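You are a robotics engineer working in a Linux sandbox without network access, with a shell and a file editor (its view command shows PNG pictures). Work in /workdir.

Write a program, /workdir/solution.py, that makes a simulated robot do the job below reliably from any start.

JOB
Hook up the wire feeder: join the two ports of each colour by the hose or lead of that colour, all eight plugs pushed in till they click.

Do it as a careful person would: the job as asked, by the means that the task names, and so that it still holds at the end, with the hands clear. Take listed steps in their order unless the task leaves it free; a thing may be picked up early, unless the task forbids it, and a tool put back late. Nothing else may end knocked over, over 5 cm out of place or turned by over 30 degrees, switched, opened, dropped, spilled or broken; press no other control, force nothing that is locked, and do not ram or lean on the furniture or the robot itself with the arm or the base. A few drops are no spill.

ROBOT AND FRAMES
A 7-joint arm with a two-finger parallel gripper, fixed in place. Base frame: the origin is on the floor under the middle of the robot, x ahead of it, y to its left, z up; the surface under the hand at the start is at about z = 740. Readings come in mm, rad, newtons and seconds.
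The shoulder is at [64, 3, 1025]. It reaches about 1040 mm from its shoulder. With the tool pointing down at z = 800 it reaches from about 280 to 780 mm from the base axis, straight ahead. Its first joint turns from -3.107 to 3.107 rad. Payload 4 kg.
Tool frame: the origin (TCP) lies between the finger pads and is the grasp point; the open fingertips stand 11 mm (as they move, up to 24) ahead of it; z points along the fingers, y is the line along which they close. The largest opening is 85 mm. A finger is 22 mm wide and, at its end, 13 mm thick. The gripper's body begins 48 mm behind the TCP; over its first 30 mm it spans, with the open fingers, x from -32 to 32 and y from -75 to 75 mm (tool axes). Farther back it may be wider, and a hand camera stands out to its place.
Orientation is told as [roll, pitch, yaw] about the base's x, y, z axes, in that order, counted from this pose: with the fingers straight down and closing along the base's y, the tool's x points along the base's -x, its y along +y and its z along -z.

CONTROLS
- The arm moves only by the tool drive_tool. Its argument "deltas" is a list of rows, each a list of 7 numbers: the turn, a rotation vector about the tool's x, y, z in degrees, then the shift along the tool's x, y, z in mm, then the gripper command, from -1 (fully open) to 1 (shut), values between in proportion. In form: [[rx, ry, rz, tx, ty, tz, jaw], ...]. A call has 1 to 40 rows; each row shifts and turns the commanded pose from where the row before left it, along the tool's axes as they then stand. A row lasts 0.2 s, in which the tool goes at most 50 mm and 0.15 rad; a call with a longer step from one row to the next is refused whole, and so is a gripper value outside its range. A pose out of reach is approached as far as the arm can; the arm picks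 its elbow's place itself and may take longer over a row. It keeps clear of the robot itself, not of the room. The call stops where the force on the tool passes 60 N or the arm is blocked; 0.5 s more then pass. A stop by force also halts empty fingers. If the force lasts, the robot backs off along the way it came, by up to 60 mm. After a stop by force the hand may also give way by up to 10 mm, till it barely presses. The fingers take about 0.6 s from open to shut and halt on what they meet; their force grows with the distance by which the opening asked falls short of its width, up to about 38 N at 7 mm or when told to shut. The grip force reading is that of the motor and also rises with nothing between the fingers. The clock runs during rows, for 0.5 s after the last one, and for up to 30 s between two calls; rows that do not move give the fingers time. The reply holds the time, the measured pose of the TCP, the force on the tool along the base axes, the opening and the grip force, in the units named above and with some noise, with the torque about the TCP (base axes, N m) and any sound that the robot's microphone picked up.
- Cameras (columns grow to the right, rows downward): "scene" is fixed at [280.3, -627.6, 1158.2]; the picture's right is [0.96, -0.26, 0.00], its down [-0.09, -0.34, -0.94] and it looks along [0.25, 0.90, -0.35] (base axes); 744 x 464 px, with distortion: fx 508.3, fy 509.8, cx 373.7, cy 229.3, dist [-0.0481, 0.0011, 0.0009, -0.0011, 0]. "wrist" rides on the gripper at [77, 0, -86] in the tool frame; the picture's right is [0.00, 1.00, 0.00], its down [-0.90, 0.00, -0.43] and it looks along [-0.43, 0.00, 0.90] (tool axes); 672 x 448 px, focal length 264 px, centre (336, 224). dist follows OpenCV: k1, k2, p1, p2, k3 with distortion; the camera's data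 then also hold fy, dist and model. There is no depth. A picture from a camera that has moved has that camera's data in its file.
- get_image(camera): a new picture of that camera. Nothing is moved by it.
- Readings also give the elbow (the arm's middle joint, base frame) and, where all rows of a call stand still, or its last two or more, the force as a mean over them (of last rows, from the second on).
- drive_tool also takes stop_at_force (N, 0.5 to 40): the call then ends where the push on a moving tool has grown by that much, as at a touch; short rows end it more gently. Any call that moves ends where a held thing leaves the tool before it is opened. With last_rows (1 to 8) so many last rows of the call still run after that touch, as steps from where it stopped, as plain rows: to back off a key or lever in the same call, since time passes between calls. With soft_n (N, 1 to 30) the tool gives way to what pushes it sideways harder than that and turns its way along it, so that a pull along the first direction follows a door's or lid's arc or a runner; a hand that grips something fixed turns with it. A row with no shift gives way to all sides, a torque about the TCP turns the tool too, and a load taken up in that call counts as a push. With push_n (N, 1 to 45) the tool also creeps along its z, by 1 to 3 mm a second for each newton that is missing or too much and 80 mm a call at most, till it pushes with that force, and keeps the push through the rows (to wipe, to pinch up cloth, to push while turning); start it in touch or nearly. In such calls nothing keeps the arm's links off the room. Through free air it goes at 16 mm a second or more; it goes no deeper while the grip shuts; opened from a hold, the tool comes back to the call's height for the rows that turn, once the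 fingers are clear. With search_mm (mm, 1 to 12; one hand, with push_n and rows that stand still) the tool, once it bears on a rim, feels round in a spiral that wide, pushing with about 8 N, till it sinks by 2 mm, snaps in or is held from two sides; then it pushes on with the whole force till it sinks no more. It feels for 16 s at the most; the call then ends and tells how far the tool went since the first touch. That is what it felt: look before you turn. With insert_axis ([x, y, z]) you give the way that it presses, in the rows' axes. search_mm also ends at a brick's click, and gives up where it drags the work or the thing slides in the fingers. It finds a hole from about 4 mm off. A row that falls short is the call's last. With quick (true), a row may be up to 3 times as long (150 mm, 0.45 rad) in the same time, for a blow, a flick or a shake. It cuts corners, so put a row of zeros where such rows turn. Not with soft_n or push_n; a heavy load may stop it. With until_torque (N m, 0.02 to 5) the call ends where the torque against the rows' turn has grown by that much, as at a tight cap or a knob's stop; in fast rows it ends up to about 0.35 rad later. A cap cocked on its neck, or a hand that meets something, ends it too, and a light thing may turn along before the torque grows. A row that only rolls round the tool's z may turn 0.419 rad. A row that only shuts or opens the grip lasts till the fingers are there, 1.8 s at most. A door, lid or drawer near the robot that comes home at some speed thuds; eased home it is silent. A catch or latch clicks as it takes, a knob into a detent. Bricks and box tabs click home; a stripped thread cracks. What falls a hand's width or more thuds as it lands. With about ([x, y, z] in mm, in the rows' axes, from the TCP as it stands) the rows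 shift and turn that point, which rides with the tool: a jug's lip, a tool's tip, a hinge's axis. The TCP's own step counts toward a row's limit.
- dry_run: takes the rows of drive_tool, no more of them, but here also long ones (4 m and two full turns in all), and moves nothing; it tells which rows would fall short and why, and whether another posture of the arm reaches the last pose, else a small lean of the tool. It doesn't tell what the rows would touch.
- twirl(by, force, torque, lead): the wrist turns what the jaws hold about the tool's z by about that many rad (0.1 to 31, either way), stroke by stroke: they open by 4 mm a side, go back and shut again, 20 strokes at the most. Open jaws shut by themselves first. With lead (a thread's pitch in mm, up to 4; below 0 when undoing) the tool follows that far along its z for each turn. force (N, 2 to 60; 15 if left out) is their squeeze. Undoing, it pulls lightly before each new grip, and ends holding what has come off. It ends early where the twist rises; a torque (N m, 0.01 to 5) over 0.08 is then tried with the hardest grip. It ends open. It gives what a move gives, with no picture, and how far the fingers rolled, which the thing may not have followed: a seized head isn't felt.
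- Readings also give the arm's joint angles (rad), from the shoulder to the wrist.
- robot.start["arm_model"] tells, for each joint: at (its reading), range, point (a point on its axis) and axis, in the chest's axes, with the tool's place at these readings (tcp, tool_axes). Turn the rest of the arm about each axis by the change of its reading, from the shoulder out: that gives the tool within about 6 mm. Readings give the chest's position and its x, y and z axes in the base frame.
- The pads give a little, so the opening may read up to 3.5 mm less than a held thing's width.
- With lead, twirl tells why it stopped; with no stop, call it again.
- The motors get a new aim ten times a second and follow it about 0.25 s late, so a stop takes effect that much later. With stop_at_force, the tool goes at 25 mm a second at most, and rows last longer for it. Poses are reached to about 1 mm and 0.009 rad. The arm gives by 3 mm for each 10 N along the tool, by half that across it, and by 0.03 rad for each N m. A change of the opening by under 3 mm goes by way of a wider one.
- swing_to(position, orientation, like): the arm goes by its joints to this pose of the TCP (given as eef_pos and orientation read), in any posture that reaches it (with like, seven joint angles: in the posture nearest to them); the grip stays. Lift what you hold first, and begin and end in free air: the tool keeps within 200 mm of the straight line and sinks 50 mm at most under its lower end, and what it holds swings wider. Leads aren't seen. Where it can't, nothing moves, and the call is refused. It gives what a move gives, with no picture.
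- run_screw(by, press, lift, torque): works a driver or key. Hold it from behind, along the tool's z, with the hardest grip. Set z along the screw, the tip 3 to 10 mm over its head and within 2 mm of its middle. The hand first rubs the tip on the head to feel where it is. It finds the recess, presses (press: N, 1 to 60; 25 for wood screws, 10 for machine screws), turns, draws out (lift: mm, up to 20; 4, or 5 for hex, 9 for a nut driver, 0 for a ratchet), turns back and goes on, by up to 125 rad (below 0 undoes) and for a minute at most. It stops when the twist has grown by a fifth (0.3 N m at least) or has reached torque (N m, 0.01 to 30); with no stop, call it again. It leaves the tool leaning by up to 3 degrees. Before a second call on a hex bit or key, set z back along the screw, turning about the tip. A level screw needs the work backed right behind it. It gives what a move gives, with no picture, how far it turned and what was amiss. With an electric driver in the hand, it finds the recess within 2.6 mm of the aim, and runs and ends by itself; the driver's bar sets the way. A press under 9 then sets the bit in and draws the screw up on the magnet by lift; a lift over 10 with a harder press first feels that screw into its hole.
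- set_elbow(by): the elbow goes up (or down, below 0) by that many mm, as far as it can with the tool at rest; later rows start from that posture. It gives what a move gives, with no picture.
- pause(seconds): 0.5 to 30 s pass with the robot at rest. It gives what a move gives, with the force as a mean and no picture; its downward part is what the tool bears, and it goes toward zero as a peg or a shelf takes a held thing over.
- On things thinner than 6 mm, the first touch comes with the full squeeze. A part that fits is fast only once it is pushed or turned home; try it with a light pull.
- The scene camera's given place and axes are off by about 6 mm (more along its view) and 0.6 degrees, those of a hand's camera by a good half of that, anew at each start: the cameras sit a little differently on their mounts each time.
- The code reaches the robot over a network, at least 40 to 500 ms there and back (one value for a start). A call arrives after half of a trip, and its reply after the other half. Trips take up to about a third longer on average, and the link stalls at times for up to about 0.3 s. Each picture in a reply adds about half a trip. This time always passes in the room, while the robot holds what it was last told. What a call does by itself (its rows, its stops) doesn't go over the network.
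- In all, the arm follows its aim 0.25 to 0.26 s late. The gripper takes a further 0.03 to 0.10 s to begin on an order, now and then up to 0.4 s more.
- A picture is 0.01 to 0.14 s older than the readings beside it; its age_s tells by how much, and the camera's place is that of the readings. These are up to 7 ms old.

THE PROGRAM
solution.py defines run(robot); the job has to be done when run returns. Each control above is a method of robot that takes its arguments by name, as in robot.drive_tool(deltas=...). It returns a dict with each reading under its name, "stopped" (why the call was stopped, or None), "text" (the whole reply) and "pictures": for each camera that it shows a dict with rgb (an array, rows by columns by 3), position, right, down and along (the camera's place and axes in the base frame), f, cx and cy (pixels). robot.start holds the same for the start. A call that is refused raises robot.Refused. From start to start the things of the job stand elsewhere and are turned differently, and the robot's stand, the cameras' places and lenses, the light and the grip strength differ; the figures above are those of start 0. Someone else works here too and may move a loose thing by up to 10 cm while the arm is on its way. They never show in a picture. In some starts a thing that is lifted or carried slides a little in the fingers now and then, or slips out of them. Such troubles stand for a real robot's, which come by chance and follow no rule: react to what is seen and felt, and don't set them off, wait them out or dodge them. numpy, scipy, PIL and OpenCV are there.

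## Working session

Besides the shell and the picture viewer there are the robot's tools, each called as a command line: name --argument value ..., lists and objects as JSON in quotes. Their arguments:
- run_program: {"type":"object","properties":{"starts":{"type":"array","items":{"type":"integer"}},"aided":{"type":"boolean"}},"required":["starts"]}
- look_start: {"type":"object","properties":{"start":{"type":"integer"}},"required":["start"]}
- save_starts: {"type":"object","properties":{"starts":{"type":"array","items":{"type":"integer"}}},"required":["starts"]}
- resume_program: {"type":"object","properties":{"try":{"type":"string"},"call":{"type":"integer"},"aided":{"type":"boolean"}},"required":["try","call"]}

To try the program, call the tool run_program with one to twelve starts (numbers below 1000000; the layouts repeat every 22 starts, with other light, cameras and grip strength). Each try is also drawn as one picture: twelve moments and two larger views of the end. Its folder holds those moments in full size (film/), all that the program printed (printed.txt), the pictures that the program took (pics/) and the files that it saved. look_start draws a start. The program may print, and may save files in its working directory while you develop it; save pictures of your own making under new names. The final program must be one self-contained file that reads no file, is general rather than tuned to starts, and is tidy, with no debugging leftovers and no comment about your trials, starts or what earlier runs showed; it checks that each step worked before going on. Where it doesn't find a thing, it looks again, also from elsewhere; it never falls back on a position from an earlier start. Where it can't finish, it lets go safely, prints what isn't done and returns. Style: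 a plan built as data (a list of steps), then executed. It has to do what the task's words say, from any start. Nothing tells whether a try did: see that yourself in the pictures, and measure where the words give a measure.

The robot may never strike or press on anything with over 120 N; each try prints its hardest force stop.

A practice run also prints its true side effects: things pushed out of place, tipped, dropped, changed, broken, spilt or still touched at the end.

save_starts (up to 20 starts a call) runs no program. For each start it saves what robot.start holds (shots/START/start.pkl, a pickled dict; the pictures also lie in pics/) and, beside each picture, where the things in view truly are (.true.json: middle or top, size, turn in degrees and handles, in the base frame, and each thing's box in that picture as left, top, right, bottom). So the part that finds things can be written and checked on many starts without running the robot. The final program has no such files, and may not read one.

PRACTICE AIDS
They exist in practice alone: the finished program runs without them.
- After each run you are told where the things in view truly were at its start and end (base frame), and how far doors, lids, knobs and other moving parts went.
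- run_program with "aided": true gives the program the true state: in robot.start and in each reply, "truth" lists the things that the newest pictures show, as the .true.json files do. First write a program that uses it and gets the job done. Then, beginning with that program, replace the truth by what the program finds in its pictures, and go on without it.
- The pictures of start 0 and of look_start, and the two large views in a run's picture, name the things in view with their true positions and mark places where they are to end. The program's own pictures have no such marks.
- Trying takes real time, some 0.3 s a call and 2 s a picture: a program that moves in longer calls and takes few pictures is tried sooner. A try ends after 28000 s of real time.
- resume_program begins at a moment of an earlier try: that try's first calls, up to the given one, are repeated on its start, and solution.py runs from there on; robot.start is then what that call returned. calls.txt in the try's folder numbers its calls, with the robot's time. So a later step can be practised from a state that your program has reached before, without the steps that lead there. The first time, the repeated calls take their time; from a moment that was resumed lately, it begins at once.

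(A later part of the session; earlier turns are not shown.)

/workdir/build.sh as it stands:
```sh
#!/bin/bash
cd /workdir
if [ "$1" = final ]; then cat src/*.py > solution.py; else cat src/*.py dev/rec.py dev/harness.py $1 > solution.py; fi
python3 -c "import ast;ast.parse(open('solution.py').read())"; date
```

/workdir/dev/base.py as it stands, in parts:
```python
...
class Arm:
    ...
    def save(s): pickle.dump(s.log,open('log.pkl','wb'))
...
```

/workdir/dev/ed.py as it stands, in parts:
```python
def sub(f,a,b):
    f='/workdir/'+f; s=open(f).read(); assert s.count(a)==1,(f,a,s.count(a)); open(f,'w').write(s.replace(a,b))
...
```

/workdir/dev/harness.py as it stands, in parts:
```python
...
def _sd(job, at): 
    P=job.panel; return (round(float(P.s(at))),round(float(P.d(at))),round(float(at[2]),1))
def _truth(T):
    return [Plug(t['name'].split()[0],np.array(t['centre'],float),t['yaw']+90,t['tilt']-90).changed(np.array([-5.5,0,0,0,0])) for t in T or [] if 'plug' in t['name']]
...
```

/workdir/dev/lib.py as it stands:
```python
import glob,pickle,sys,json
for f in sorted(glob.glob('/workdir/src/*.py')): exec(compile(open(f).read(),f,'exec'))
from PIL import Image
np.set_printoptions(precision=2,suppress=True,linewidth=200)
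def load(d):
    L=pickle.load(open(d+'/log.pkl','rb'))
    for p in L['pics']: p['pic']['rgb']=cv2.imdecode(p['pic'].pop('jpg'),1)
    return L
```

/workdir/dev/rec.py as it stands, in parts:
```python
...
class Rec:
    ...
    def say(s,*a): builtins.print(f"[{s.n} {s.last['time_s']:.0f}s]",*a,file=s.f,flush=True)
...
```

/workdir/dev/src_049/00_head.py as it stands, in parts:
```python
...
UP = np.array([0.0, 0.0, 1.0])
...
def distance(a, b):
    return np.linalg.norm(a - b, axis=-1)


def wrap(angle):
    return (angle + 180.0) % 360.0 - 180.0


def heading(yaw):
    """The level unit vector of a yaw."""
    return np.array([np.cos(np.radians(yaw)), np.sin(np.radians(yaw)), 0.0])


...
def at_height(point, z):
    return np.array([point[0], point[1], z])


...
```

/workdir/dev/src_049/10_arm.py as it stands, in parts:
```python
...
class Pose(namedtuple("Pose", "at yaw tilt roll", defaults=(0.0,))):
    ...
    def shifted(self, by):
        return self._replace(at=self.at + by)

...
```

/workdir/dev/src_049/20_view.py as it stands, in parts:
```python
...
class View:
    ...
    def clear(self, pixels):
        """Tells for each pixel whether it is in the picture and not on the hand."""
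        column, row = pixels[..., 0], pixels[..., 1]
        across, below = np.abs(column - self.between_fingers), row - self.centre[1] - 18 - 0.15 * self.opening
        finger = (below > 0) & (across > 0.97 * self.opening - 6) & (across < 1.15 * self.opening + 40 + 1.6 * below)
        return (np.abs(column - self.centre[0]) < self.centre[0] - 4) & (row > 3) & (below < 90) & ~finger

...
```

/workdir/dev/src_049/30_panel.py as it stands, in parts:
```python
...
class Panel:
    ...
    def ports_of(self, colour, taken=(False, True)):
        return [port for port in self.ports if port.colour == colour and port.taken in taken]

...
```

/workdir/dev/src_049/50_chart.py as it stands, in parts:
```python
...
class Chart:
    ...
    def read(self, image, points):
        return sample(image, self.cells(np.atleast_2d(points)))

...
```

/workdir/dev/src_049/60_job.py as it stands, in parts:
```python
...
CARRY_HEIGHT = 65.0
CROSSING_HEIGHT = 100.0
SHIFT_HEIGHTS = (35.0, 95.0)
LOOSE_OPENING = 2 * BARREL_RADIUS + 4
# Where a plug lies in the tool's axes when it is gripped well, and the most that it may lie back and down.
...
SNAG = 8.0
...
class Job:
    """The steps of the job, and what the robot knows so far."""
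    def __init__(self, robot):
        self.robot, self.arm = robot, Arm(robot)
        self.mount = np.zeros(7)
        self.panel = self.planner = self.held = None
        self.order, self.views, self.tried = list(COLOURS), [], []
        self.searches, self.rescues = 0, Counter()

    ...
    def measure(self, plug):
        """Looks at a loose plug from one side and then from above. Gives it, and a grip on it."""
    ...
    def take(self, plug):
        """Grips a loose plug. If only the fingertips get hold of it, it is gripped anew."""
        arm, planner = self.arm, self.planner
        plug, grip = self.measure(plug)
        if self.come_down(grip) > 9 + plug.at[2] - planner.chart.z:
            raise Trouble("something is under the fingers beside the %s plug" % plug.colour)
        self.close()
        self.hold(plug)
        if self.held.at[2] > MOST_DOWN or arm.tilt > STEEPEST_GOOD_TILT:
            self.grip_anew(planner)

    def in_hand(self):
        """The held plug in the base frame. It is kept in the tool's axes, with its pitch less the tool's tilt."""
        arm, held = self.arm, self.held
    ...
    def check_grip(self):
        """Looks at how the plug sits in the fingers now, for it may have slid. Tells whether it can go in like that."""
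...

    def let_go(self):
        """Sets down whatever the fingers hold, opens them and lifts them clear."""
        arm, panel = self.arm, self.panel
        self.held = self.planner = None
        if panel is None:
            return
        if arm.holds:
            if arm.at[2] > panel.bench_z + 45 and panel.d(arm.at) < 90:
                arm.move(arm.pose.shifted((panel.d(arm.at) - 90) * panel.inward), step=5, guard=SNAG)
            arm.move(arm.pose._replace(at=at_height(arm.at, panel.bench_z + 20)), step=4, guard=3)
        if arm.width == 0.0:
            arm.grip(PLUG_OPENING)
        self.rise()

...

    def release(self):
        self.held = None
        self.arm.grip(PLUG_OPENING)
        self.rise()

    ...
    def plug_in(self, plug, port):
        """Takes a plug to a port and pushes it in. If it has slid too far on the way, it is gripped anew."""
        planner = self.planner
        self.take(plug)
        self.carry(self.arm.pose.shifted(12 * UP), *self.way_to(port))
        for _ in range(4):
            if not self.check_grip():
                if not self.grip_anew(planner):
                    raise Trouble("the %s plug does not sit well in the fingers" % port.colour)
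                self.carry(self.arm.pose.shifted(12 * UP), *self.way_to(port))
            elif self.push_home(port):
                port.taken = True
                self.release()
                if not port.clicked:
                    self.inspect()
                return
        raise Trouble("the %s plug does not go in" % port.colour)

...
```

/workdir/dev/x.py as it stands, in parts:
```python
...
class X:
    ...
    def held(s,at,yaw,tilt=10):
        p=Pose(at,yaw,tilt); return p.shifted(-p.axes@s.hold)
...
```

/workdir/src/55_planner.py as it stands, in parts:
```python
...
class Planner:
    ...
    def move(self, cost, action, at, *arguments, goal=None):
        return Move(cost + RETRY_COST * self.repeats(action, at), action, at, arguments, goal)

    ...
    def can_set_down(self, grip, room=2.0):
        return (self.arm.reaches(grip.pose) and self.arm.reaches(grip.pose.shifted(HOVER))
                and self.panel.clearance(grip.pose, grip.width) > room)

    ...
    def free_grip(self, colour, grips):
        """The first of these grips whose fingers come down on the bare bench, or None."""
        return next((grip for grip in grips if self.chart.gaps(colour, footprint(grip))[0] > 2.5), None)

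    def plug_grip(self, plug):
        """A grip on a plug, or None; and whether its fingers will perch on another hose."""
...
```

```bash
cd /workdir && n=$(grep -n "24.4" runs/050_start294555/log.txt | grep check_grip | head -1 | cut -d: -f1); sed -n "$((n-28)),$((n+75))p" runs/050_start294555/log.txt | grep -v "fit 1" | cut -c1-165 | sed 's/ q6=.*q7=[-0-9.]*//'
```

```text
[189 425s] order [('g', 88, 193, ''), ('y', 99, 105, 'g')]
[189 425s] plug_in ('green', (76, 169, 749.4), '->', (-86, 0, 780.4))
   190 431.6 drive 15  p[303.9, 205.7, 858.7] o[-0.2, -11.9, 128.9] F[-0.7, 0.5, 0.4] w26.7 
   191 picture 50 wrist
   192 433.9 drive 4  p[358.7, 249.9, 821.2] o[0.0, -12.0, 127.9] F[0.4, 0.0, 1.1] w26.7 
   193 picture 51 wrist
[193 434s] fit 2 (76, 169, 748.4) -1.5 1.0 err None
[193 434s] measure -> ((76, 169, 749.4), 0, 'tilt', 12.0, 'w', 26.0, 'roll', 0.0, 'perch', False)
   194 435.8 drive 2  p[356.9, 247.6, 798.9] o[0.0, -12.0, 127.4] F[0.0, -0.3, 0.1] w26.7 
   195 436.9 drive 2  p[358.7, 247.8, 798.2] o[0.0, -12.0, 127.4] F[0.0, 0.1, -0.5] w26.7 
   196 438.1 drive 2  p[357.5, 248.6, 798.3] o[-0.1, -12.0, 126.9] F[0.4, -0.5, -0.3] w26.7 
   197 440.1 drive 6 stop_at_force=4 p[357.7, 247.6, 774.5] o[0.1, -12.0, 127.4] F[-0.5, -0.6, 0.0] w26.7 
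   198 442.5 drive 11 stop_at_force=2.5 p[358.5, 247.0, 765.5] o[0.0, -12.0, 127.4] F[0.0, -0.4, 0.1] w26.7 stopped in row 8: the force on the tool
[198 442s] come_down -> -0.6
   199 443.7 drive 1  p[358.5, 247.0, 766.0] o[0.0, -12.0, 127.4] F[-0.2, 0.6, 1.0] w18.1 
[199 444s] hold -> (array([-1.3,  0. , 17.3]), np.float64(-12.0))
   200 452.5 drive 40 stop_at_force=8.0 p[453.4, 218.1, 854.4] o[0.1, -11.9, 117.9] F[-0.3, 0.2, 0.4] w18.1 
   201 461.3 drive 40 stop_at_force=8.0 p[542.5, 208.4, 856.8] o[0.0, -12.2, 44.8] F[0.4, 0.0, -1.3] w18.1 
   202 464.9 drive 14 stop_at_force=8.0 p[550.8, 215.2, 795.9] o[0.0, -12.1, 44.9] F[-1.0, -1.2, -0.1] w18.1 
   203 picture 52 wrist
[203 465s] check_grip -> (array([24.4, -0. , 14.1]), np.float64(-11.2))
   204 469.4 drive 12 stop_at_force=8.0 p[567.2, 232.2, 780.5] o[0.0, -11.4, 44.8] F[0.1, -0.2, -0.5] w18.1 
   205 471.7 drive 8 stop_at_force=4 p[566.8, 230.9, 768.3] o[0.2, -10.8, 44.8] F[0.5, -1.0, 1.2] w18.1 
[205 472s] regrip (-87, 59, 749.9)
   206 475.2 drive 10  p[548.6, 213.0, 766.9] o[-0.1, -11.9, 45.0] F[0.0, 0.6, -0.3] w18.8 
[206 475s] hold -> (array([-0.6,  0. , 17.5]), np.float64(-11.9))
   207 480.4 drive 22 stop_at_force=8.0 p[553.3, 221.0, 796.8] o[-0.2, -11.8, 45.1] F[0.0, -0.7, -0.2] w18.3 
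   208 picture 53 wrist
[208 480s] check_grip -> (array([25.3, -0. , 13. ]), np.float64(-14.7))
   209 484.9 drive 11 stop_at_force=8.0 p[561.1, 235.0, 779.9] o[0.1, -14.5, 44.9] F[0.2, -0.4, 0.3] w17.9 
   210 487.1 drive 7 stop_at_force=4 p[560.9, 236.5, 768.1] o[0.2, -14.5, 44.9] F[-0.2, -0.2, -0.5] w17.9 
[210 487s] regrip (-79, 59, 749.2)
   211 490.4 drive 10  p[543.5, 218.1, 767.0] o[0.0, -12.3, 45.1] F[0.6, -0.2, -0.7] w18.4 
[211 490s] hold -> (array([-0.2,  0. , 18.3]), np.float64(-12.3))
   212 495.6 drive 22 stop_at_force=8.0 p[553.7, 220.3, 797.5] o[-0.2, -12.4, 45.0] F[0.8, -1.6, -0.8] w18.4 
   213 picture 54 wrist
[213 496s] check_grip -> (array([24.3, -0. , 14.3]), np.float64(-14.1))
   214 499.9 drive 11 stop_at_force=8.0 p[561.5, 235.2, 781.6] o[-0.1, -13.9, 45.1] F[-0.3, -0.3, 0.1] w18.4 
   215 502.3 drive 8 stop_at_force=4 p[561.1, 236.1, 769.2] o[0.3, -14.2, 45.0] F[0.2, -0.6, -0.6] w18.4 
[215 502s] regrip (-79, 58, 749.3)
   216 505.8 drive 10  p[544.7, 218.5, 766.5] o[0.1, -12.2, 45.1] F[-0.6, -0.5, 0.2] w17.7 
[216 506s] hold -> (array([-0.3,  0. , 17.6]), np.float64(-12.2))
   217 510.9 drive 22 stop_at_force=8.0 p[554.2, 221.3, 796.8] o[-0.2, -12.3, 44.8] F[-0.5, -0.9, -0.6] w17.7 
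   218 picture 55 wrist
[218 511s] check_grip -> (array([ 9.1,  0. , 16.4]), np.float64(-12.7))
   219 513.4 drive 4 stop_at_force=8.0 p[565.8, 231.7, 798.7] o[0.2, -12.6, 44.7] F[0.3, -0.9, -0.5] w17.7 
   220 514.5 drive 2  p[564.8, 231.5, 799.0] o[0.2, -12.6, 45.2] F[-0.5, -0.6, -0.8] w17.7 
   221 515.7 drive 2  p[564.7, 230.2, 798.6] o[0.2, -12.6, 45.2] F[0.5, -0.4, -0.6] w17.7 
   222 516.9 drive 2  p[565.5, 231.6, 797.7] o[-0.1, -13.0, 44.8] F[-0.5, 0.5, -1.0] w17.7 
   223 520.3 drive 16 stop_at_force=6 p[578.7, 244.1, 797.7] o[-0.2, -12.5, 44.7] F[0.3, -0.4, -0.2] w17.7 stopped in row 13: the force on the to
[223 520s] regrip (-86, 25, 780.4)
   224 522.9 drive 6  p[571.1, 236.6, 797.3] o[0.0, -12.1, 44.9] F[0.4, -2.2, -0.4] w17.7 
[224 523s] hold -> (array([-1.7,  0. , 17.7]), np.float64(-12.1))
   225 526.4 drive 15 stop_at_force=24 p[575.2, 240.5, 797.6] o[0.0, -11.5, 44.9] F[-0.1, -2.7, 1.8] w17.7 heard: snap | stopped in row 14: the f
[225 526s] press -> (True, np.float64(-1.0))
[225 526s] push_home -> (True, (-86, 20, 780.6))
   226 527.6 drive 1  p[575.0, 242.5, 796.7] o[0.1, -12.2, 45.4] F[-0.5, -0.6, 0.2] w28.2 
   227 530.4 drive 10 stop_at_force=8.0 p[575.8, 241.6, 840.7] o[0.1, -12.2, 45.4] F[1.2, 0.7, -1.0] w28.2 
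   228 532.1 drive 5  p[518.5, 189.6, 876.3] o[0.1, -12.3, 45.4] F[-0.5, -0.4, 0.2] w28.2 
   229 534.7 drive 9  p[676.2, -20.7, 965.0] o[0.1, 7.9, 44.8] F[-0.1, -1.2, 0.4] w85.0 
   230 picture 56 wrist
   231 537.4 drive 7  p[544.0, 118.2, 965.5] o[0.0, 7.9, 44.8] F[0.6, 0.8, 0.3] w85.0 
   232 picture 57 wrist
   233 540.1 drive 7  p[407.7, 253.7, 963.6] o[0.0, 7.9, 44.8] F[-0.2, 0.2, 0.9] w85.0 
   234 picture 58 wrist
   235 542.6 drive 6  p[274.5, 385.2, 965.4] o[-0.3, 8.2, 44.8] F[0.1, 0.3, 1.1] w85.0 
   236 picture 59 wrist
[236 543s] chart_from -> g[] y[(-427, 81, -84), (-54, 115, 96)]
[236 543s] shift ('green', (-94, 263, 766.3), -176, 22.0, '->', (-226, 185, 766.3), -90)
   237 550.9 drive 28  p[408.2, 76.4, 825.4] o[-0.2, -11.5, -124.8] F[-0.4, -0.2, 0.9] w22.3 
   238 552.1 drive 2  p[413.6, 64.4, 820.4] o[0.2, -11.8, -131.1] F[0.6, 0.2, 0.5] w22.3 
   239 picture 60 wrist
   240 554.1 drive 2  p[414.9, 66.1, 798.5] o[-0.1, -12.2, -131.5] F[0.0, -0.1, -0.9] w22.3 
   241 555.3 drive 2  p[416.1, 64.8, 798.1] o[-0.1, -12.2, -131.5] F[-0.1, -0.2, 0.8] w22.3 
   242 556.5 drive 2  p[414.9, 66.0, 798.3] o[0.2, -11.8, -131.1] F[-0.9, 0.4, 0.0] w22.3 
   243 557.7 drive 2  p[414.9, 65.9, 798.3] o[0.2, -11.9, -131.1] F[0.6, 0.3, -0.2] w22.3 
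   244 559.7 drive 6 stop_at_force=4 p[413.3, 66.2, 774.9] o[0.2, -11.9, -131.6] F[0.2, 0.1, 0.2] w22.3 
   245 562.1 drive 11 stop_at_force=2.5 p[414.0, 65.0, 765.7] o[0.2, -11.9, -131.6] F[-0.2, 1.0, -0.3] w22.3 stopped in row 9: the force on the t
[245 562s] come_down -> -0.6
   246 563.5 drive 1  p[413.9, 65.0, 765.9] o[-0.2, -12.3, -131.5] F[-0.5, -0.1, 1.7] w4.6 
```

```bash
cd /workdir && python3 - <<'E'
from PIL import Image, ImageDraw
d='runs/053_start478408/pics/'
ims=[]
for n in (309,358):
    im=Image.open(d+'%03d_wrist.png'%n).convert('RGB').crop((216,120,456,400)).resize((600,700),Image.LANCZOS); ImageDraw.Draw(im).text((5,5),str(n),fill=(255,255,0)); ims.append(im)
W=Image.new('RGB',(1200,700))
for i,im in enumerate(ims): W.paste(im,(i*600,0))
W.save('v/m.png')
E
cat dev/t3.py | head -40; ls runs/053_start478408/pics | sed -n 150,165p
```

```text
exec(open('dev/lib.py').read())
import time
def draw(C):
    im=np.zeros(C.inland.shape+(3,),np.uint8); im[C.inland>0]=(90,80,60)
    for c,rgb in zip(COLOURS,[(255,60,60),(60,220,60),(80,120,255),(255,240,0)]):
        im[C.layers[c]]=rgb
        for p in C.plugs[c]:
            a,b=C.cells(np.array([p.at,p.at+34*heading(p.yaw)])).round().astype(int); cv2.line(im,tuple(a.tolist()),tuple(b.tolist()),(255,255,255),1)
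        for p in C.spots(c):
            a=C.cells(p.at).round().astype(int); cv2.circle(im,tuple(a.tolist()),1,(255,0,255),-1)
    return im[::-1]
def truth_plugs(T):
    r=[]
    for t in T or []:
        if 'plug' in t['name']:
            p=Plug(t['name'].split()[0],np.array(t['centre'],float),t['yaw']+90,t['tilt']-90); r.append(p.changed(np.array([-4.5,0,0,0,0])))
    return r
def err(p,T):
    T=[t for t in T if t.colour==p.colour]
    if not T: return None
    t=min(T,key=lambda t:distance(t.at,p.at)); return np.r_[(p.at-t.at)@t.axes,wrap(p.yaw-t.yaw),p.pitch-t.pitch]
if __name__=='__main__':
  ims=[]
  for d in ['runs/010_start6','runs/010_start21']:
    L=load(d); V=[View(p['pic'],np.zeros(7),p['reading']['opening']) for p in L['pics']]
    P,m,e=calibrate(V[:8],row_of([r for v in V[:8] for r in find_rings(v)]))
    for v in V: v.remount(m)
    t=time.time(); C=Chart(P,V[8:]); print(time.time()-t); ims.append(draw(C))
    T=[q for p in L['pics'] for q in truth_plugs(p['truth'])]
    for c in COLOURS:
        for p in C.plugs[c]:
            vs=[v for v in V[1:8] if v.clear(v.project(p.at+30*grid([-1,1],[-1,1],[0]))).all() and distance(v.at,p.at)<230]
            f=fit_plug(vs,p,np.array([5,5,3,10,8])) if vs else None
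            print(c,err(p,T),len(vs),f and (err(f[0],T),round(f[1],2)))
  Image.fromarray(np.vstack(ims)).save('v/m.png')
338_wrist.png
340_wrist.json
340_wrist.png
342_wrist.json
342_wrist.png
344_wrist.json
344_wrist.png
346_wrist.json
346_wrist.png
358_wrist.json
358_wrist.png
367_wrist.json
367_wrist.png
369_wrist.json
369_wrist.png
371_wrist.json
```

View /workdir/v/m.png

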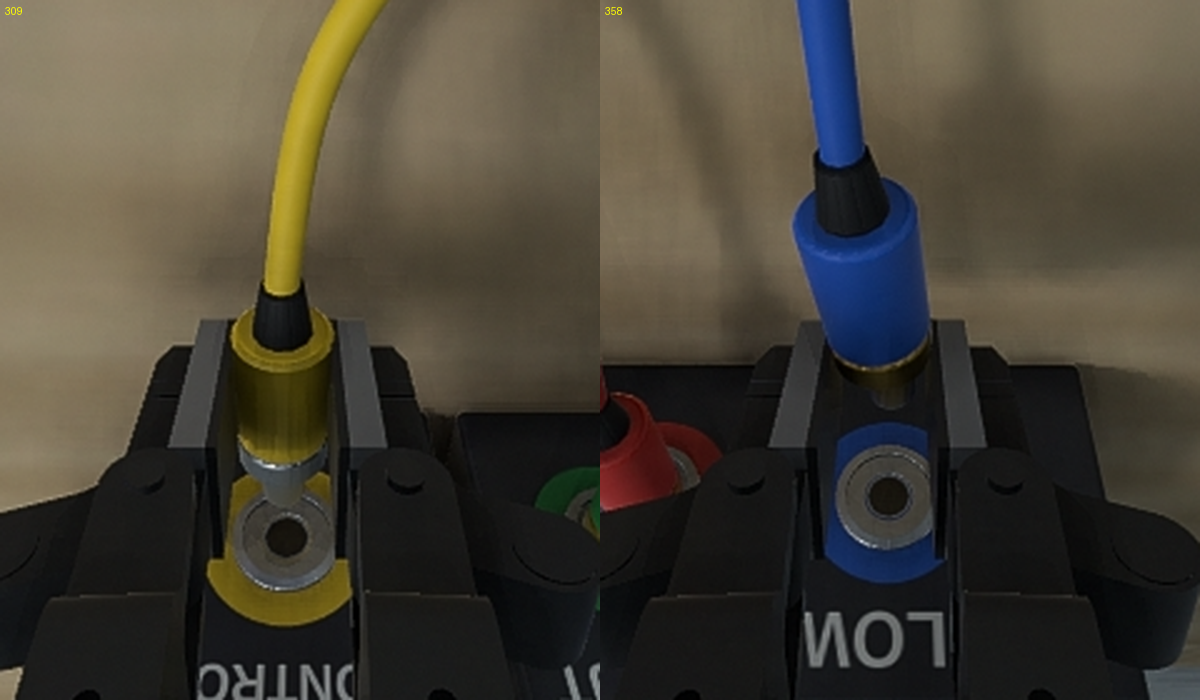

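```bash
cd /workdir && python3 - <<'E'
exec(open('dev/lib.py').read())
from PIL import ImageDraw
L=load('runs/050_start294555')
ims=[]
for n in (51,52,53,54,55):
    im=Image.fromarray(L['pics'][n]['pic']['rgb']).crop((186,0,486,400)).resize((375,500),Image.LANCZOS); ImageDraw.Draw(im).text((5,5),str(n),fill=(255,255,0)); ims.append(im)
W=Image.new('RGB',(375*4,1000))
for i,im in enumerate(ims[1:]): W.paste(im,(i*375,0))
for i,n in enumerate((48,57)):
    W.paste(Image.fromarray(L['pics'][n]['pic']['rgb']),(i*700,520))
W.save('v/m.png')
E
cat runs/053_start891679/printed.txt; cat dev/lib.py
```

```text
connect: the green plug does not sit well in the fingers
All eight plugs are in.
import glob,pickle,sys,json
for f in sorted(glob.glob('/workdir/src/*.py')): exec(compile(open(f).read(),f,'exec'))
from PIL import Image
np.set_printoptions(precision=2,suppress=True,linewidth=200)
def load(d):
    L=pickle.load(open(d+'/log.pkl','rb'))
    for p in L['pics']: p['pic']['rgb']=cv2.imdecode(p['pic'].pop('jpg'),1)
    return L
```

View /workdir/v/m.png

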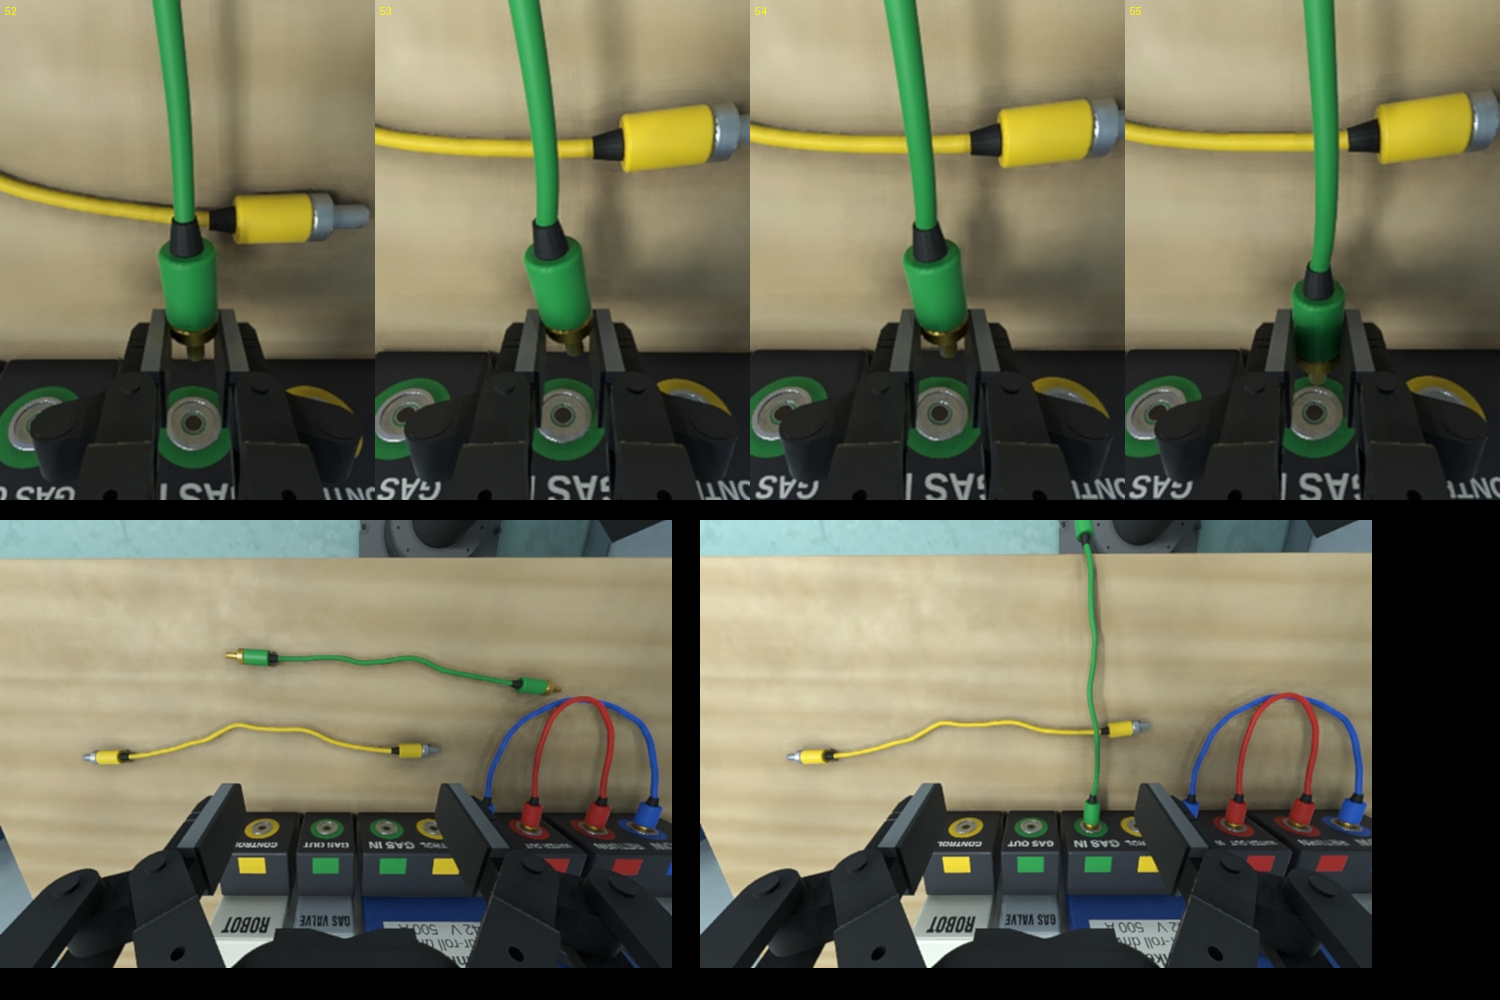

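```bash
cd /workdir && cp -r src dev/src_052 && cat dev/ed.py dev/pick.py dev/ov.sh dev/s.sh && python3 - <<'E'
exec(open('dev/ed.py').read())
sub(J,'''CROSSING_HEIGHT = 100.0
''','''CROSSING_HEIGHT = 100.0
RETURN_HEIGHT = 150.0
''')
sub(J,"self.panel = self.planner = self.held = None","self.panel = self.planner = self.held = self.pickup = None")
sub(J,'''            self.grip_anew(planner)

    def in_hand''','''            self.grip_anew(planner)
        self.pickup = None if self.panel.ports_of(plug.colour, [True]) else arm.pose

    def in_hand''')
sub(J,'''    def let_go(self):
        """Sets down whatever the fingers hold, opens them and lifts them clear."""
        arm, panel = self.arm, self.panel
        self.held = self.planner = None
''','''    def bring_back(self):
        """Takes a lead that is in no port back to where it lay: before the ports its far end hangs off the bench."""
        arm, panel, pickup = self.arm, self.panel, self.pickup
        if pickup and arm.holds and (distance(arm.at, pickup.at) > 80 or abs(arm.yaw - pickup.yaw) > 30):
            start, end = (pose.shifted(min(0.0, panel.d(pose.at) - 85) * panel.inward)
                          for pose in (arm.pose, pickup.shifted(-60 * heading(pickup.yaw))))
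            high = [pose._replace(at=at_height(pose.at, panel.bench_z + RETURN_HEIGHT)) for pose in (start, end)]
            arm.move(start, *high, pickup.shifted(12 * UP), step=5.0, turn=3.0, guard=SNAG)

    def let_go(self):
        """Sets down whatever the fingers hold, opens them and lifts them clear."""
        arm, panel = self.arm, self.panel
        self.bring_back()
        self.held = self.planner = self.pickup = None
''')
sub(J,'''    def release(self):
        self.held = None''','''    def release(self):
        self.held = self.pickup = None''')
sub(J,'''            if not self.check_grip():
                if not''','''            if not self.check_grip():
                self.bring_back()
                if not''')
E
cat > dev/slid2.py <<'E'


# development: grip plugs at their front, unknown to the program; log where the lead lies after it is brought back
def RESUME(job):
    import random
    rec=job.robot; rnd=random.Random(int(rec.start['pictures']['wrist']['rgb'].astype(int).sum()))
    seen=set(); measure=Job.measure
    def measure2(self,plug):
        plug,grip=measure(self,plug); key=(plug.colour,len(self.panel.ports_of(plug.colour,[True])))
        if key not in seen and grip.pose.tilt<23 and grip.width<=28 and not self.planner.plug_grip(plug)[1] and (key[1]==0 or rnd.random()<0.25):
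            by=rnd.uniform(19,23); g=grip._replace(pose=grip.pose.shifted(by*heading(plug.yaw)))
            if self.planner.free_grip(plug.colour,[g]) and self.planner.can_set_down(g):
                seen.add(key); rec.say('>> SLID',key,round(by)); grip=g
                plug=plug._replace(at=plug.at+by*heading(plug.yaw))
        return plug,grip
    Job.measure=measure2
    def where(self,c):
        rec.get_image(camera='scene')
        return [_sd(self,t.at)+(round(wrap(t.yaw-self.panel.yaw)),) for t in _truth(rec.truth) if t.colour==c]
    back=Job.bring_back
    def bring_back(self):
        n=rec.n; c=self.held and self.held.colour
        w=self.pickup and self.arm.holds and where(self,c); n=rec.n
        back(self)
        if rec.n>n: rec.say('>> BACK',c,w,'->',where(self,c),_sd(self,self.pickup.at),round(self.pickup.yaw-self.panel.yaw),'STOP' if self.arm.reply['stopped'] else '')
    Job.bring_back=bring_back
    anew=Job.grip_anew
    def grip_anew(self,*a):
        r=anew(self,*a); rec.say('>> ANEW',r,_sd(self,self.in_hand().at),where(self,self.held.colour)); return r
    Job.grip_anew=grip_anew
E
./build.sh dev/slid2.py; python3 dev/pick.py 18 18 2 9 15 13 21 0 5 7 11 20
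```

```text
def sub(f,a,b):
    f='/workdir/'+f; s=open(f).read(); assert s.count(a)==1,(f,a,s.count(a)); open(f,'w').write(s.replace(a,b))
H,A,V,P,G,C,N,J,L=['src/'+n+'.py' for n in '00_head 10_arm 20_view 30_panel 40_plug 50_chart 55_planner 60_job 70_plan'.split()]
import glob,random,sys,time
used={int(d.split('start')[1]) for d in glob.glob('/workdir/runs/*_start*')}
random.seed(time.time()); r=[]
for l in map(int,sys.argv[1:]):
    while True:
        s=random.randrange(1000,999000); s+=(l-s)%22
        if s not in used: used.add(s); r.append(s); break
print(r)
#!/bin/bash
for d in runs/$1_start*; do f=$d/log.txt; echo "${d#runs/} in=$(grep -c '] plug_in' $f) shift=$(grep -c '] shift' $f) rake=$(grep -c '] rake' $f) snap=$(grep -c 'snap' $f) regrip=$(grep -c '] regrip' $f) reseat=$(grep -c '] reseat' $f) thud=$(grep -c thud $f) proud=$(grep '] proud' $f | tail -8 | awk '{printf "%s ",$5}')"; grep '>>' $f | grep -v 'All eight' | cut -c1-110 | sed 's/^/      /' | head -${2:-8}; done
#!/bin/bash
# short story of a try
grep '^\[' runs/$1/log.txt | grep -v -e ' fit ' -e come_down -e 'take ->' -e check_grip -e 'push_home -> (True' -e '] press' -e '] proud' -e ' is in$' -e 'lead: shift' -e 'lead: rake' | sed 's/chart_from -> //; s/, /,/g; s/\.[0-9]*)/)/g' | cut -c1-190 | head -${2:-60} | tail -n +${3:-1}
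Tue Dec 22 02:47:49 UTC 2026
[501992, 40960, 310576, 131899, 931517, 556591, 983355, 388036, 195409, 827823, 721083, 14144]
```

run_program --starts '[501992,40960,310576,131899,931517,556591,983355,388036,195409,827823,721083,14144]' --aided true

```text
start 501992: the program ran to its end; ended at 1641 s after 849 calls; force stops 0; side effects: hu blue lead a on the floor; hu blue lead b on the floor; hu yellow lead a on the floor; hu yellow lead b on the floor; picture: runs/054_start501992/film.png
truly, at the start (base frame, mm): red water hose middle [627.0, 449.0, 744.0]; red hose plug middle [666.0, 607.0, 749.0], turned -12.0 degrees; red hose plug middle [597.0, 290.0, 749.0], turned 168.0 degrees; blue water hose middle [511.0, 471.0, 744.0]; blue hose plug middle [521.0, 664.0, 749.0], turned 2.0 degrees; blue hose plug middle [533.0, 279.0, 749.0], turned -178.0 degrees; green gas hose middle [575.0, -6.0, 744.0]; green hose plug middle [571.0, 157.0, 749.0], turned 3.0 degrees; green hose plug middle [588.0, -168.0, 749.0], turned -177.0 degrees; yellow control lead middle [444.0, -7.0, 744.0]; yellow plug middle [502.0, 177.0, 749.0], turned -13.0 degrees; yellow plug middle [418.0, -198.0, 749.0], turned 167.0 degrees
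truly, at the end (base frame, mm): red water hose middle [547.0, 326.0, 770.0]; red hose plug middle [637.0, 365.0, 780.0], turned -91.0 degrees; red hose plug middle [637.0, 287.0, 780.0], turned -90.0 degrees; blue water hose middle [410.0, 393.0, 11.0]; blue hose plug middle [254.0, 470.0, 9.0], turned 76.0 degrees; green gas hose middle [546.0, 79.0, 770.0]; green hose plug middle [637.0, 113.0, 780.0], turned -91.0 degrees; green hose plug middle [637.0, 40.0, 780.0], turned -90.0 degrees; yellow control lead middle [264.0, 257.0, 4.0]
[849] Not done: a yellow port has no plug; a yellow port has no plug; a blue port has no plug; a blue port has no plug.

start 40960: the program ran to its end; ended at 1225 s after 668 calls; force stops 0; side effects: hu yellow lead a on the floor; hu yellow lead b on the floor; picture: runs/054_start40960/film.png
truly, at the start (base frame, mm): red water hose middle [627.0, 449.0, 744.0]; red hose plug middle [666.0, 607.0, 749.0], turned -12.0 degrees; red hose plug middle [597.0, 290.0, 749.0], turned 168.0 degrees; blue water hose middle [511.0, 471.0, 744.0]; blue hose plug middle [521.0, 664.0, 749.0], turned 2.0 degrees; blue hose plug middle [533.0, 279.0, 749.0], turned -178.0 degrees; green gas hose middle [575.0, -6.0, 744.0]; green hose plug middle [571.0, 157.0, 749.0], turned 3.0 degrees; green hose plug middle [588.0, -168.0, 749.0], turned -177.0 degrees; yellow control lead middle [444.0, -7.0, 744.0]; yellow plug middle [502.0, 177.0, 749.0], turned -13.0 degrees; yellow plug middle [418.0, -198.0, 749.0], turned 167.0 degrees
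truly, at the end (base frame, mm): red water hose middle [547.0, 325.0, 771.0]; red hose plug middle [637.0, 365.0, 780.0], turned -91.0 degrees; red hose plug middle [637.0, 287.0, 780.0], turned -90.0 degrees; blue water hose middle [541.0, 327.0, 767.0]; blue hose plug middle [638.0, 425.0, 780.0], turned -90.0 degrees; blue hose plug middle [637.0, 229.0, 780.0], turned -91.0 degrees; green gas hose middle [546.0, 79.0, 770.0]; green hose plug middle [638.0, 113.0, 780.0], turned -90.0 degrees; green hose plug middle [637.0, 40.0, 780.0], turned -90.0 degrees
[668] Not done: a yellow port has no plug; a yellow port has no plug.

start 310576: the program ran to its end; ended at 1536 s after 880 calls; force stops 0; side effects: hu blue lead a on the floor; hu blue lead b on the floor; hu yellow lead b on the floor; picture: runs/054_start310576/film.png
truly, at the start (base frame, mm): red water hose middle [593.0, 437.0, 744.0]; red hose plug middle [575.0, 599.0, 749.0], turned 8.0 degrees; red hose plug middle [620.0, 277.0, 749.0], turned -172.0 degrees; blue water hose middle [502.0, 466.0, 744.0]; blue hose plug middle [488.0, 659.0, 749.0], turned 9.0 degrees; blue hose plug middle [547.0, 278.0, 749.0], turned -171.0 degrees; green gas hose middle [628.0, -33.0, 744.0]; green hose plug middle [625.0, 129.0, 749.0], turned 3.0 degrees; green hose plug middle [639.0, -195.0, 749.0], turned -178.0 degrees; yellow control lead middle [430.0, -35.0, 744.0]; yellow plug middle [461.0, 155.0, 749.0], turned -5.0 degrees; yellow plug middle [430.0, -229.0, 749.0], turned 175.0 degrees
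truly, at the end (base frame, mm): red water hose middle [547.0, 326.0, 770.0]; red hose plug middle [637.0, 365.0, 780.0], turned -91.0 degrees; red hose plug middle [637.0, 287.0, 780.0], turned -90.0 degrees; blue hose plug middle [157.0, 377.0, 9.0], turned -120.0 degrees; green gas hose middle [547.0, 79.0, 771.0]; green hose plug middle [637.0, 113.0, 780.0], turned -90.0 degrees; green hose plug middle [637.0, 40.0, 780.0], turned -90.0 degrees; yellow control lead middle [212.0, 126.0, 44.0]; yellow plug middle [204.0, -60.0, 55.0], turned 5.0 degrees
[880] Not done: a yellow port has no plug; a yellow port has no plug; a blue port has no plug; a blue port has no plug.

start 131899: the program ran to its end; ended at 1538 s after 802 calls; force stops 0; side effects: hu blue lead a on the floor; hu blue lead b on the floor; hu yellow lead a on the floor; picture: runs/054_start131899/film.png
truly, at the start (base frame, mm): red water hose middle [577.0, 449.0, 744.0]; red hose plug middle [574.0, 612.0, 749.0], turned 3.0 degrees; red hose plug middle [589.0, 287.0, 749.0], turned -177.0 degrees; blue water hose middle [474.0, 436.0, 744.0]; blue hose plug middle [435.0, 625.0, 749.0], turned 17.0 degrees; blue hose plug middle [544.0, 256.0, 749.0], turned -164.0 degrees; green gas hose middle [620.0, -65.0, 744.0]; green hose plug middle [608.0, 97.0, 749.0], turned 6.0 degrees; green hose plug middle [641.0, -226.0, 749.0], turned -174.0 degrees; yellow control lead middle [472.0, 80.0, 744.0]; yellow plug middle [436.0, 270.0, 749.0], turned 16.0 degrees; yellow plug middle [539.0, -101.0, 749.0], turned -164.0 degrees
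truly, at the end (base frame, mm): red water hose middle [547.0, 325.0, 773.0]; red hose plug middle [638.0, 365.0, 780.0], turned -90.0 degrees; red hose plug middle [637.0, 287.0, 780.0], turned -90.0 degrees; blue water hose middle [355.0, 502.0, 4.0]; blue hose plug middle [213.0, 378.0, 9.0], turned 129.0 degrees; blue hose plug middle [427.0, 673.0, 9.0], turned -15.0 degrees; green gas hose middle [547.0, 79.0, 770.0]; green hose plug middle [637.0, 113.0, 780.0], turned -90.0 degrees; green hose plug middle [637.0, 40.0, 780.0], turned -90.0 degrees; yellow control lead middle [295.0, 98.0, 27.0]; yellow plug middle [315.0, -28.0, 9.0], turned 157.0 degrees; yellow plug middle [161.0, 69.0, 56.0], turned 141.0 degrees
[802] Not done: a yellow port has no plug; a yellow port has no plug; a blue port has no plug; a blue port has no plug.

start 931517: the program ran to its end; ended at 1087 s after 584 calls; force stops 0; side effects: hu blue lead a on the floor; hu blue lead b on the floor; picture: runs/054_start931517/film.png
truly, at the start (base frame, mm): red water hose middle [602.0, 356.0, 744.0]; red hose plug middle [596.0, 519.0, 749.0], turned 4.0 degrees; red hose plug middle [618.0, 194.0, 749.0], turned -176.0 degrees; blue water hose middle [457.0, 349.0, 744.0]; blue hose plug middle [476.0, 541.0, 749.0], turned -1.0 degrees; blue hose plug middle [470.0, 156.0, 749.0], turned 179.0 degrees; green gas hose middle [597.0, -48.0, 744.0]; green hose plug middle [619.0, 113.0, 749.0], turned -6.0 degrees; green hose plug middle [583.0, -210.0, 749.0], turned 174.0 degrees; yellow control lead middle [514.0, 24.0, 744.0]; yellow plug middle [549.0, 214.0, 749.0], turned -5.0 degrees; yellow plug middle [512.0, -169.0, 749.0], turned 174.0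 degrees
truly, at the end (base frame, mm): red water hose middle [547.0, 327.0, 771.0]; red hose plug middle [637.0, 365.0, 780.0], turned -91.0 degrees; red hose plug middle [637.0, 287.0, 780.0], turned -90.0 degrees; green gas hose middle [547.0, 80.0, 767.0]; green hose plug middle [637.0, 113.0, 780.0], turned -90.0 degrees; green hose plug middle [637.0, 40.0, 780.0], turned -89.0 degrees; yellow control lead middle [542.0, 66.0, 770.0]; yellow plug middle [637.0, 171.0, 780.0], turned -90.0 degrees; yellow plug middle [637.0, -40.0, 780.0], turned -91.0 degrees
[584] Not done: a blue port has no plug; a blue port has no plug.

start 556591: the program ran to its end; ended at 1645 s after 839 calls; force stops 0; side effects: hu blue lead a on the floor; hu blue lead b on the floor; hu yellow lead a on the floor; hu yellow lead b on the floor; picture: runs/054_start556591/film.png
truly, at the start (base frame, mm): red water hose middle [581.0, 456.0, 744.0]; red hose plug middle [568.0, 618.0, 749.0], turned 6.0 degrees; red hose plug middle [603.0, 294.0, 749.0], turned -174.0 degrees; blue water hose middle [488.0, 470.0, 744.0]; blue hose plug middle [503.0, 662.0, 749.0], turned 0.0 degrees; blue hose plug middle [506.0, 277.0, 749.0], turned -180.0 degrees; green gas hose middle [563.0, 3.0, 744.0]; green hose plug middle [570.0, 165.0, 749.0], turned -1.0 degrees; green hose plug middle [565.0, -159.0, 749.0], turned 179.0 degrees; yellow control lead middle [493.0, -68.0, 744.0]; yellow plug middle [452.0, 121.0, 749.0], turned 17.0 degrees; yellow plug middle [564.0, -247.0, 749.0], turned -163.0 degrees
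truly, at the end (base frame, mm): red water hose middle [547.0, 326.0, 771.0]; red hose plug middle [638.0, 365.0, 780.0], turned -90.0 degrees; red hose plug middle [638.0, 287.0, 780.0], turned -90.0 degrees; blue water hose middle [309.0, 469.0, 4.0]; green gas hose middle [546.0, 79.0, 770.0]; green hose plug middle [637.0, 113.0, 780.0], turned -91.0 degrees; green hose plug middle [637.0, 40.0, 780.0], turned -90.0 degrees
[839] Not done: a yellow port has no plug; a yellow port has no plug; a blue port has no plug; a blue port has no plug.

start 983355: the program ran to its end; ended at 1696 s after 925 calls; force stops 1, the hardest at 60 N; side effects: hu blue lead a on the floor; hu yellow lead a on the floor; hu yellow lead b on the floor; picture: runs/054_start983355/film.png
truly, at the start (base frame, mm): red water hose middle [358.0, 461.0, 744.0]; red hose plug middle [278.0, 602.0, 749.0], turned 31.0 degrees; red hose plug middle [446.0, 324.0, 749.0], turned -149.0 degrees; blue water hose middle [273.0, 317.0, 744.0]; blue hose plug middle [146.0, 462.0, 749.0], turned 46.0 degrees; blue hose plug middle [423.0, 195.0, 749.0], turned -134.0 degrees; green gas hose middle [633.0, 147.0, 744.0]; green hose plug middle [506.0, 249.0, 749.0], turned 53.0 degrees; green hose plug middle [765.0, 52.0, 749.0], turned -127.0 degrees; yellow control lead middle [566.0, 2.0, 744.0]; yellow plug middle [411.0, 118.0, 749.0], turned 58.0 degrees; yellow plug middle [737.0, -87.0, 749.0], turned -122.0 degrees
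truly, at the end (base frame, mm): red water hose middle [369.0, 333.0, 770.0]; red hose plug middle [405.0, 426.0, 779.0], turned -45.0 degrees; red hose plug middle [460.0, 371.0, 780.0], turned -45.0 degrees; green gas hose middle [542.0, 160.0, 771.0]; green hose plug middle [583.0, 248.0, 780.0], turned -45.0 degrees; green hose plug middle [635.0, 196.0, 780.0], turned -45.0 degrees
[925] Not done: a yellow port has no plug; a yellow port has no plug; a blue port has no plug; a blue port has no plug.

start 388036: the program ran to its end; ended at 1043 s after 590 calls; force stops 0; side effects: hu yellow lead a on the floor; hu yellow lead b on the floor; picture: runs/054_start388036/film.png
truly, at the start (base frame, mm): red water hose middle [627.0, 300.0, 744.0]; red hose plug middle [643.0, 461.0, 749.0], turned -1.0 degrees; red hose plug middle [585.0, 143.0, 749.0], turned 160.0 degrees; blue water hose middle [542.0, 497.0, 744.0]; blue hose plug middle [587.0, 685.0, 749.0], turned -8.0 degrees; blue hose plug middle [533.0, 304.0, 749.0], turned 177.0 degrees; green gas hose middle [515.0, 43.0, 744.0]; green hose plug middle [483.0, 203.0, 749.0], turned 13.0 degrees; green hose plug middle [556.0, -114.0, 749.0], turned -167.0 degrees; yellow control lead middle [442.0, 25.0, 744.0]; yellow plug middle [413.0, 216.0, 749.0], turned 13.0 degrees; yellow plug middle [503.0, -158.0, 749.0], turned -167.0 degrees
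truly, at the end (base frame, mm): red water hose middle [547.0, 324.0, 770.0]; red hose plug middle [638.0, 365.0, 780.0], turned -90.0 degrees; red hose plug middle [638.0, 287.0, 780.0], turned -90.0 degrees; blue water hose middle [541.0, 325.0, 766.0]; blue hose plug middle [638.0, 424.0, 780.0], turned -89.0 degrees; blue hose plug middle [638.0, 229.0, 780.0], turned -90.0 degrees; green gas hose middle [546.0, 80.0, 770.0]; green hose plug middle [637.0, 113.0, 780.0], turned -91.0 degrees; green hose plug middle [637.0, 40.0, 780.0], turned -90.0 degrees; yellow control lead middle [418.0, 73.0, 6.0]; yellow plug middle [259.0, 43.0, 39.0], turned 98.0 degrees
[590] Not done: a yellow port has no plug; a yellow port has no plug.

start 195409: the program ran to its end; ended at 800 s after 338 calls; force stops 0; side effects: none; picture: runs/054_start195409/film.png
truly, at the start (base frame, mm): red water hose middle [579.0, 393.0, 744.0]; red hose plug middle [597.0, 554.0, 749.0], turned -5.0 degrees; red hose plug middle [571.0, 230.0, 749.0], turned 175.0 degrees; blue water hose middle [424.0, 337.0, 744.0]; blue hose plug middle [478.0, 522.0, 749.0], turned -11.0 degrees; blue hose plug middle [402.0, 145.0, 749.0], turned 169.0 degrees; green gas hose middle [600.0, -13.0, 744.0]; green hose plug middle [583.0, 148.0, 749.0], turned 8.0 degrees; green hose plug middle [625.0, -174.0, 749.0], turned -172.0 degrees; yellow control lead middle [449.0, 35.0, 744.0]; yellow plug middle [514.0, 217.0, 749.0], turned -15.0 degrees; yellow plug middle [416.0, -156.0, 749.0], turned 165.0 degrees
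truly, at the end (base frame, mm): red water hose middle [547.0, 325.0, 771.0]; red hose plug middle [638.0, 365.0, 780.0], turned -90.0 degrees; red hose plug middle [638.0, 287.0, 780.0], turned -90.0 degrees; blue water hose middle [541.0, 326.0, 765.0]; blue hose plug middle [638.0, 425.0, 780.0], turned -90.0 degrees; blue hose plug middle [637.0, 229.0, 780.0], turned -90.0 degrees; green gas hose middle [546.0, 79.0, 770.0]; green hose plug middle [638.0, 113.0, 780.0], turned -90.0 degrees; green hose plug middle [637.0, 40.0, 780.0], turned -90.0 degrees; yellow control lead middle [543.0, 65.0, 766.0]; yellow plug middle [637.0, 171.0, 779.0], turned -90.0 degrees; yellow plug middle [637.0, -40.0, 780.0], turned -91.0 degrees
[338] All eight plugs are in.

start 827823: the program ran to its end; ended at 1172 s after 597 calls; force stops 0; side effects: hu blue lead a on the floor; hu blue lead b on the floor; picture: runs/054_start827823/film.png
truly, at the start (base frame, mm): red water hose middle [572.0, 444.0, 744.0]; red hose plug middle [617.0, 600.0, 749.0], turned -14.0 degrees; red hose plug middle [536.0, 285.0, 749.0], turned 166.0 degrees; blue water hose middle [404.0, 374.0, 744.0]; blue hose plug middle [436.0, 565.0, 749.0], turned -5.0 degrees; blue hose plug middle [405.0, 181.0, 749.0], turned 175.0 degrees; green gas hose middle [537.0, -53.0, 744.0]; green hose plug middle [564.0, 107.0, 749.0], turned -8.0 degrees; green hose plug middle [519.0, -215.0, 749.0], turned 172.0 degrees; yellow control lead middle [430.0, -37.0, 744.0]; yellow plug middle [485.0, 148.0, 749.0], turned -12.0 degrees; yellow plug middle [406.0, -229.0, 749.0], turned 168.0 degrees
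truly, at the end (base frame, mm): red water hose middle [497.0, 324.0, 771.0]; red hose plug middle [588.0, 365.0, 780.0], turned -90.0 degrees; red hose plug middle [588.0, 287.0, 780.0], turned -90.0 degrees; green gas hose middle [497.0, 79.0, 765.0]; green hose plug middle [587.0, 113.0, 779.0], turned -91.0 degrees; green hose plug middle [587.0, 40.0, 779.0], turned -90.0 degrees; yellow control lead middle [492.0, 66.0, 767.0]; yellow plug middle [587.0, 171.0, 780.0], turned -90.0 degrees; yellow plug middle [587.0, -40.0, 780.0], turned -90.0 degrees
[597] Not done: a blue port has no plug; a blue port has no plug.

start 721083: the program ran to its end; ended at 1035 s after 627 calls; force stops 0; side effects: hu blue lead a on the floor; hu blue lead b on the floor; picture: runs/054_start721083/film.png
truly, at the start (base frame, mm): red water hose middle [641.0, 456.0, 744.0]; red hose plug middle [688.0, 611.0, 749.0], turned -15.0 degrees; red hose plug middle [603.0, 298.0, 749.0], turned 165.0 degrees; blue water hose middle [432.0, 347.0, 744.0]; blue hose plug middle [499.0, 529.0, 749.0], turned -15.0 degrees; blue hose plug middle [396.0, 158.0, 749.0], turned 165.0 degrees; green gas hose middle [602.0, 2.0, 744.0]; green hose plug middle [581.0, 163.0, 749.0], turned 9.0 degrees; green hose plug middle [632.0, -158.0, 749.0], turned -171.0 degrees; yellow control lead middle [467.0, 78.0, 744.0]; yellow plug middle [465.0, 271.0, 749.0], turned 6.0 degrees; yellow plug middle [502.0, -112.0, 749.0], turned -175.0 degrees
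truly, at the end (base frame, mm): red water hose middle [547.0, 325.0, 773.0]; red hose plug middle [638.0, 365.0, 780.0], turned -90.0 degrees; red hose plug middle [637.0, 286.0, 780.0], turned -89.0 degrees; blue water hose middle [381.0, 387.0, 4.0]; blue hose plug middle [430.0, 201.0, 9.0], turned -166.0 degrees; blue hose plug middle [293.0, 560.0, 9.0], turned 22.0 degrees; green gas hose middle [547.0, 79.0, 767.0]; green hose plug middle [637.0, 113.0, 780.0], turned -91.0 degrees; green hose plug middle [637.0, 40.0, 780.0], turned -90.0 degrees; yellow control lead middle [542.0, 65.0, 770.0]; yellow plug middle [637.0, 170.0, 780.0], turned -89.0 degrees; yellow plug middle [637.0, -40.0, 780.0], turned -91.0 degrees
[627] Not done: a blue port has no plug; a blue port has no plug.

start 14144: the program ran to its end; ended at 1876 s after 839 calls; force stops 0; side effects: hu red lead a on the floor; hu red lead b on the floor; hu yellow lead b on the floor; picture: runs/054_start14144/film.png
truly, at the start (base frame, mm): red water hose middle [436.0, 331.0, 744.0]; red hose plug middle [474.0, 489.0, 749.0], turned -12.0 degrees; red hose plug middle [407.0, 171.0, 749.0], turned 168.0 degrees; blue water hose middle [543.0, 443.0, 744.0]; blue hose plug middle [584.0, 632.0, 749.0], turned -7.0 degrees; blue hose plug middle [534.0, 250.0, 749.0], turned 173.0 degrees; green gas hose middle [464.0, 111.0, 744.0]; green hose plug middle [439.0, 271.0, 749.0], turned 11.0 degrees; green hose plug middle [499.0, -48.0, 749.0], turned -169.0 degrees; yellow control lead middle [521.0, 54.0, 744.0]; yellow plug middle [487.0, 244.0, 749.0], turned 15.0 degrees; yellow plug middle [587.0, -128.0, 749.0], turned -165.0 degrees
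truly, at the end (base frame, mm): red water hose middle [174.0, 356.0, 4.0]; red hose plug middle [263.0, 220.0, 9.0], turned -151.0 degrees; blue water hose middle [491.0, 377.0, 766.0]; blue hose plug middle [588.0, 475.0, 780.0], turned -90.0 degrees; blue hose plug middle [588.0, 279.0, 780.0], turned -90.0 degrees; green gas hose middle [497.0, 129.0, 771.0]; green hose plug middle [588.0, 163.0, 780.0], turned -90.0 degrees; green hose plug middle [588.0, 90.0, 780.0], turned -90.0 degrees; yellow control lead middle [287.0, 130.0, 28.0]; yellow plug middle [131.0, 92.0, 56.0], turned -157.0 degrees
[839] Not done: a yellow port has no plug; a yellow port has no plug; a red port has no plug; a red port has no plug.
```

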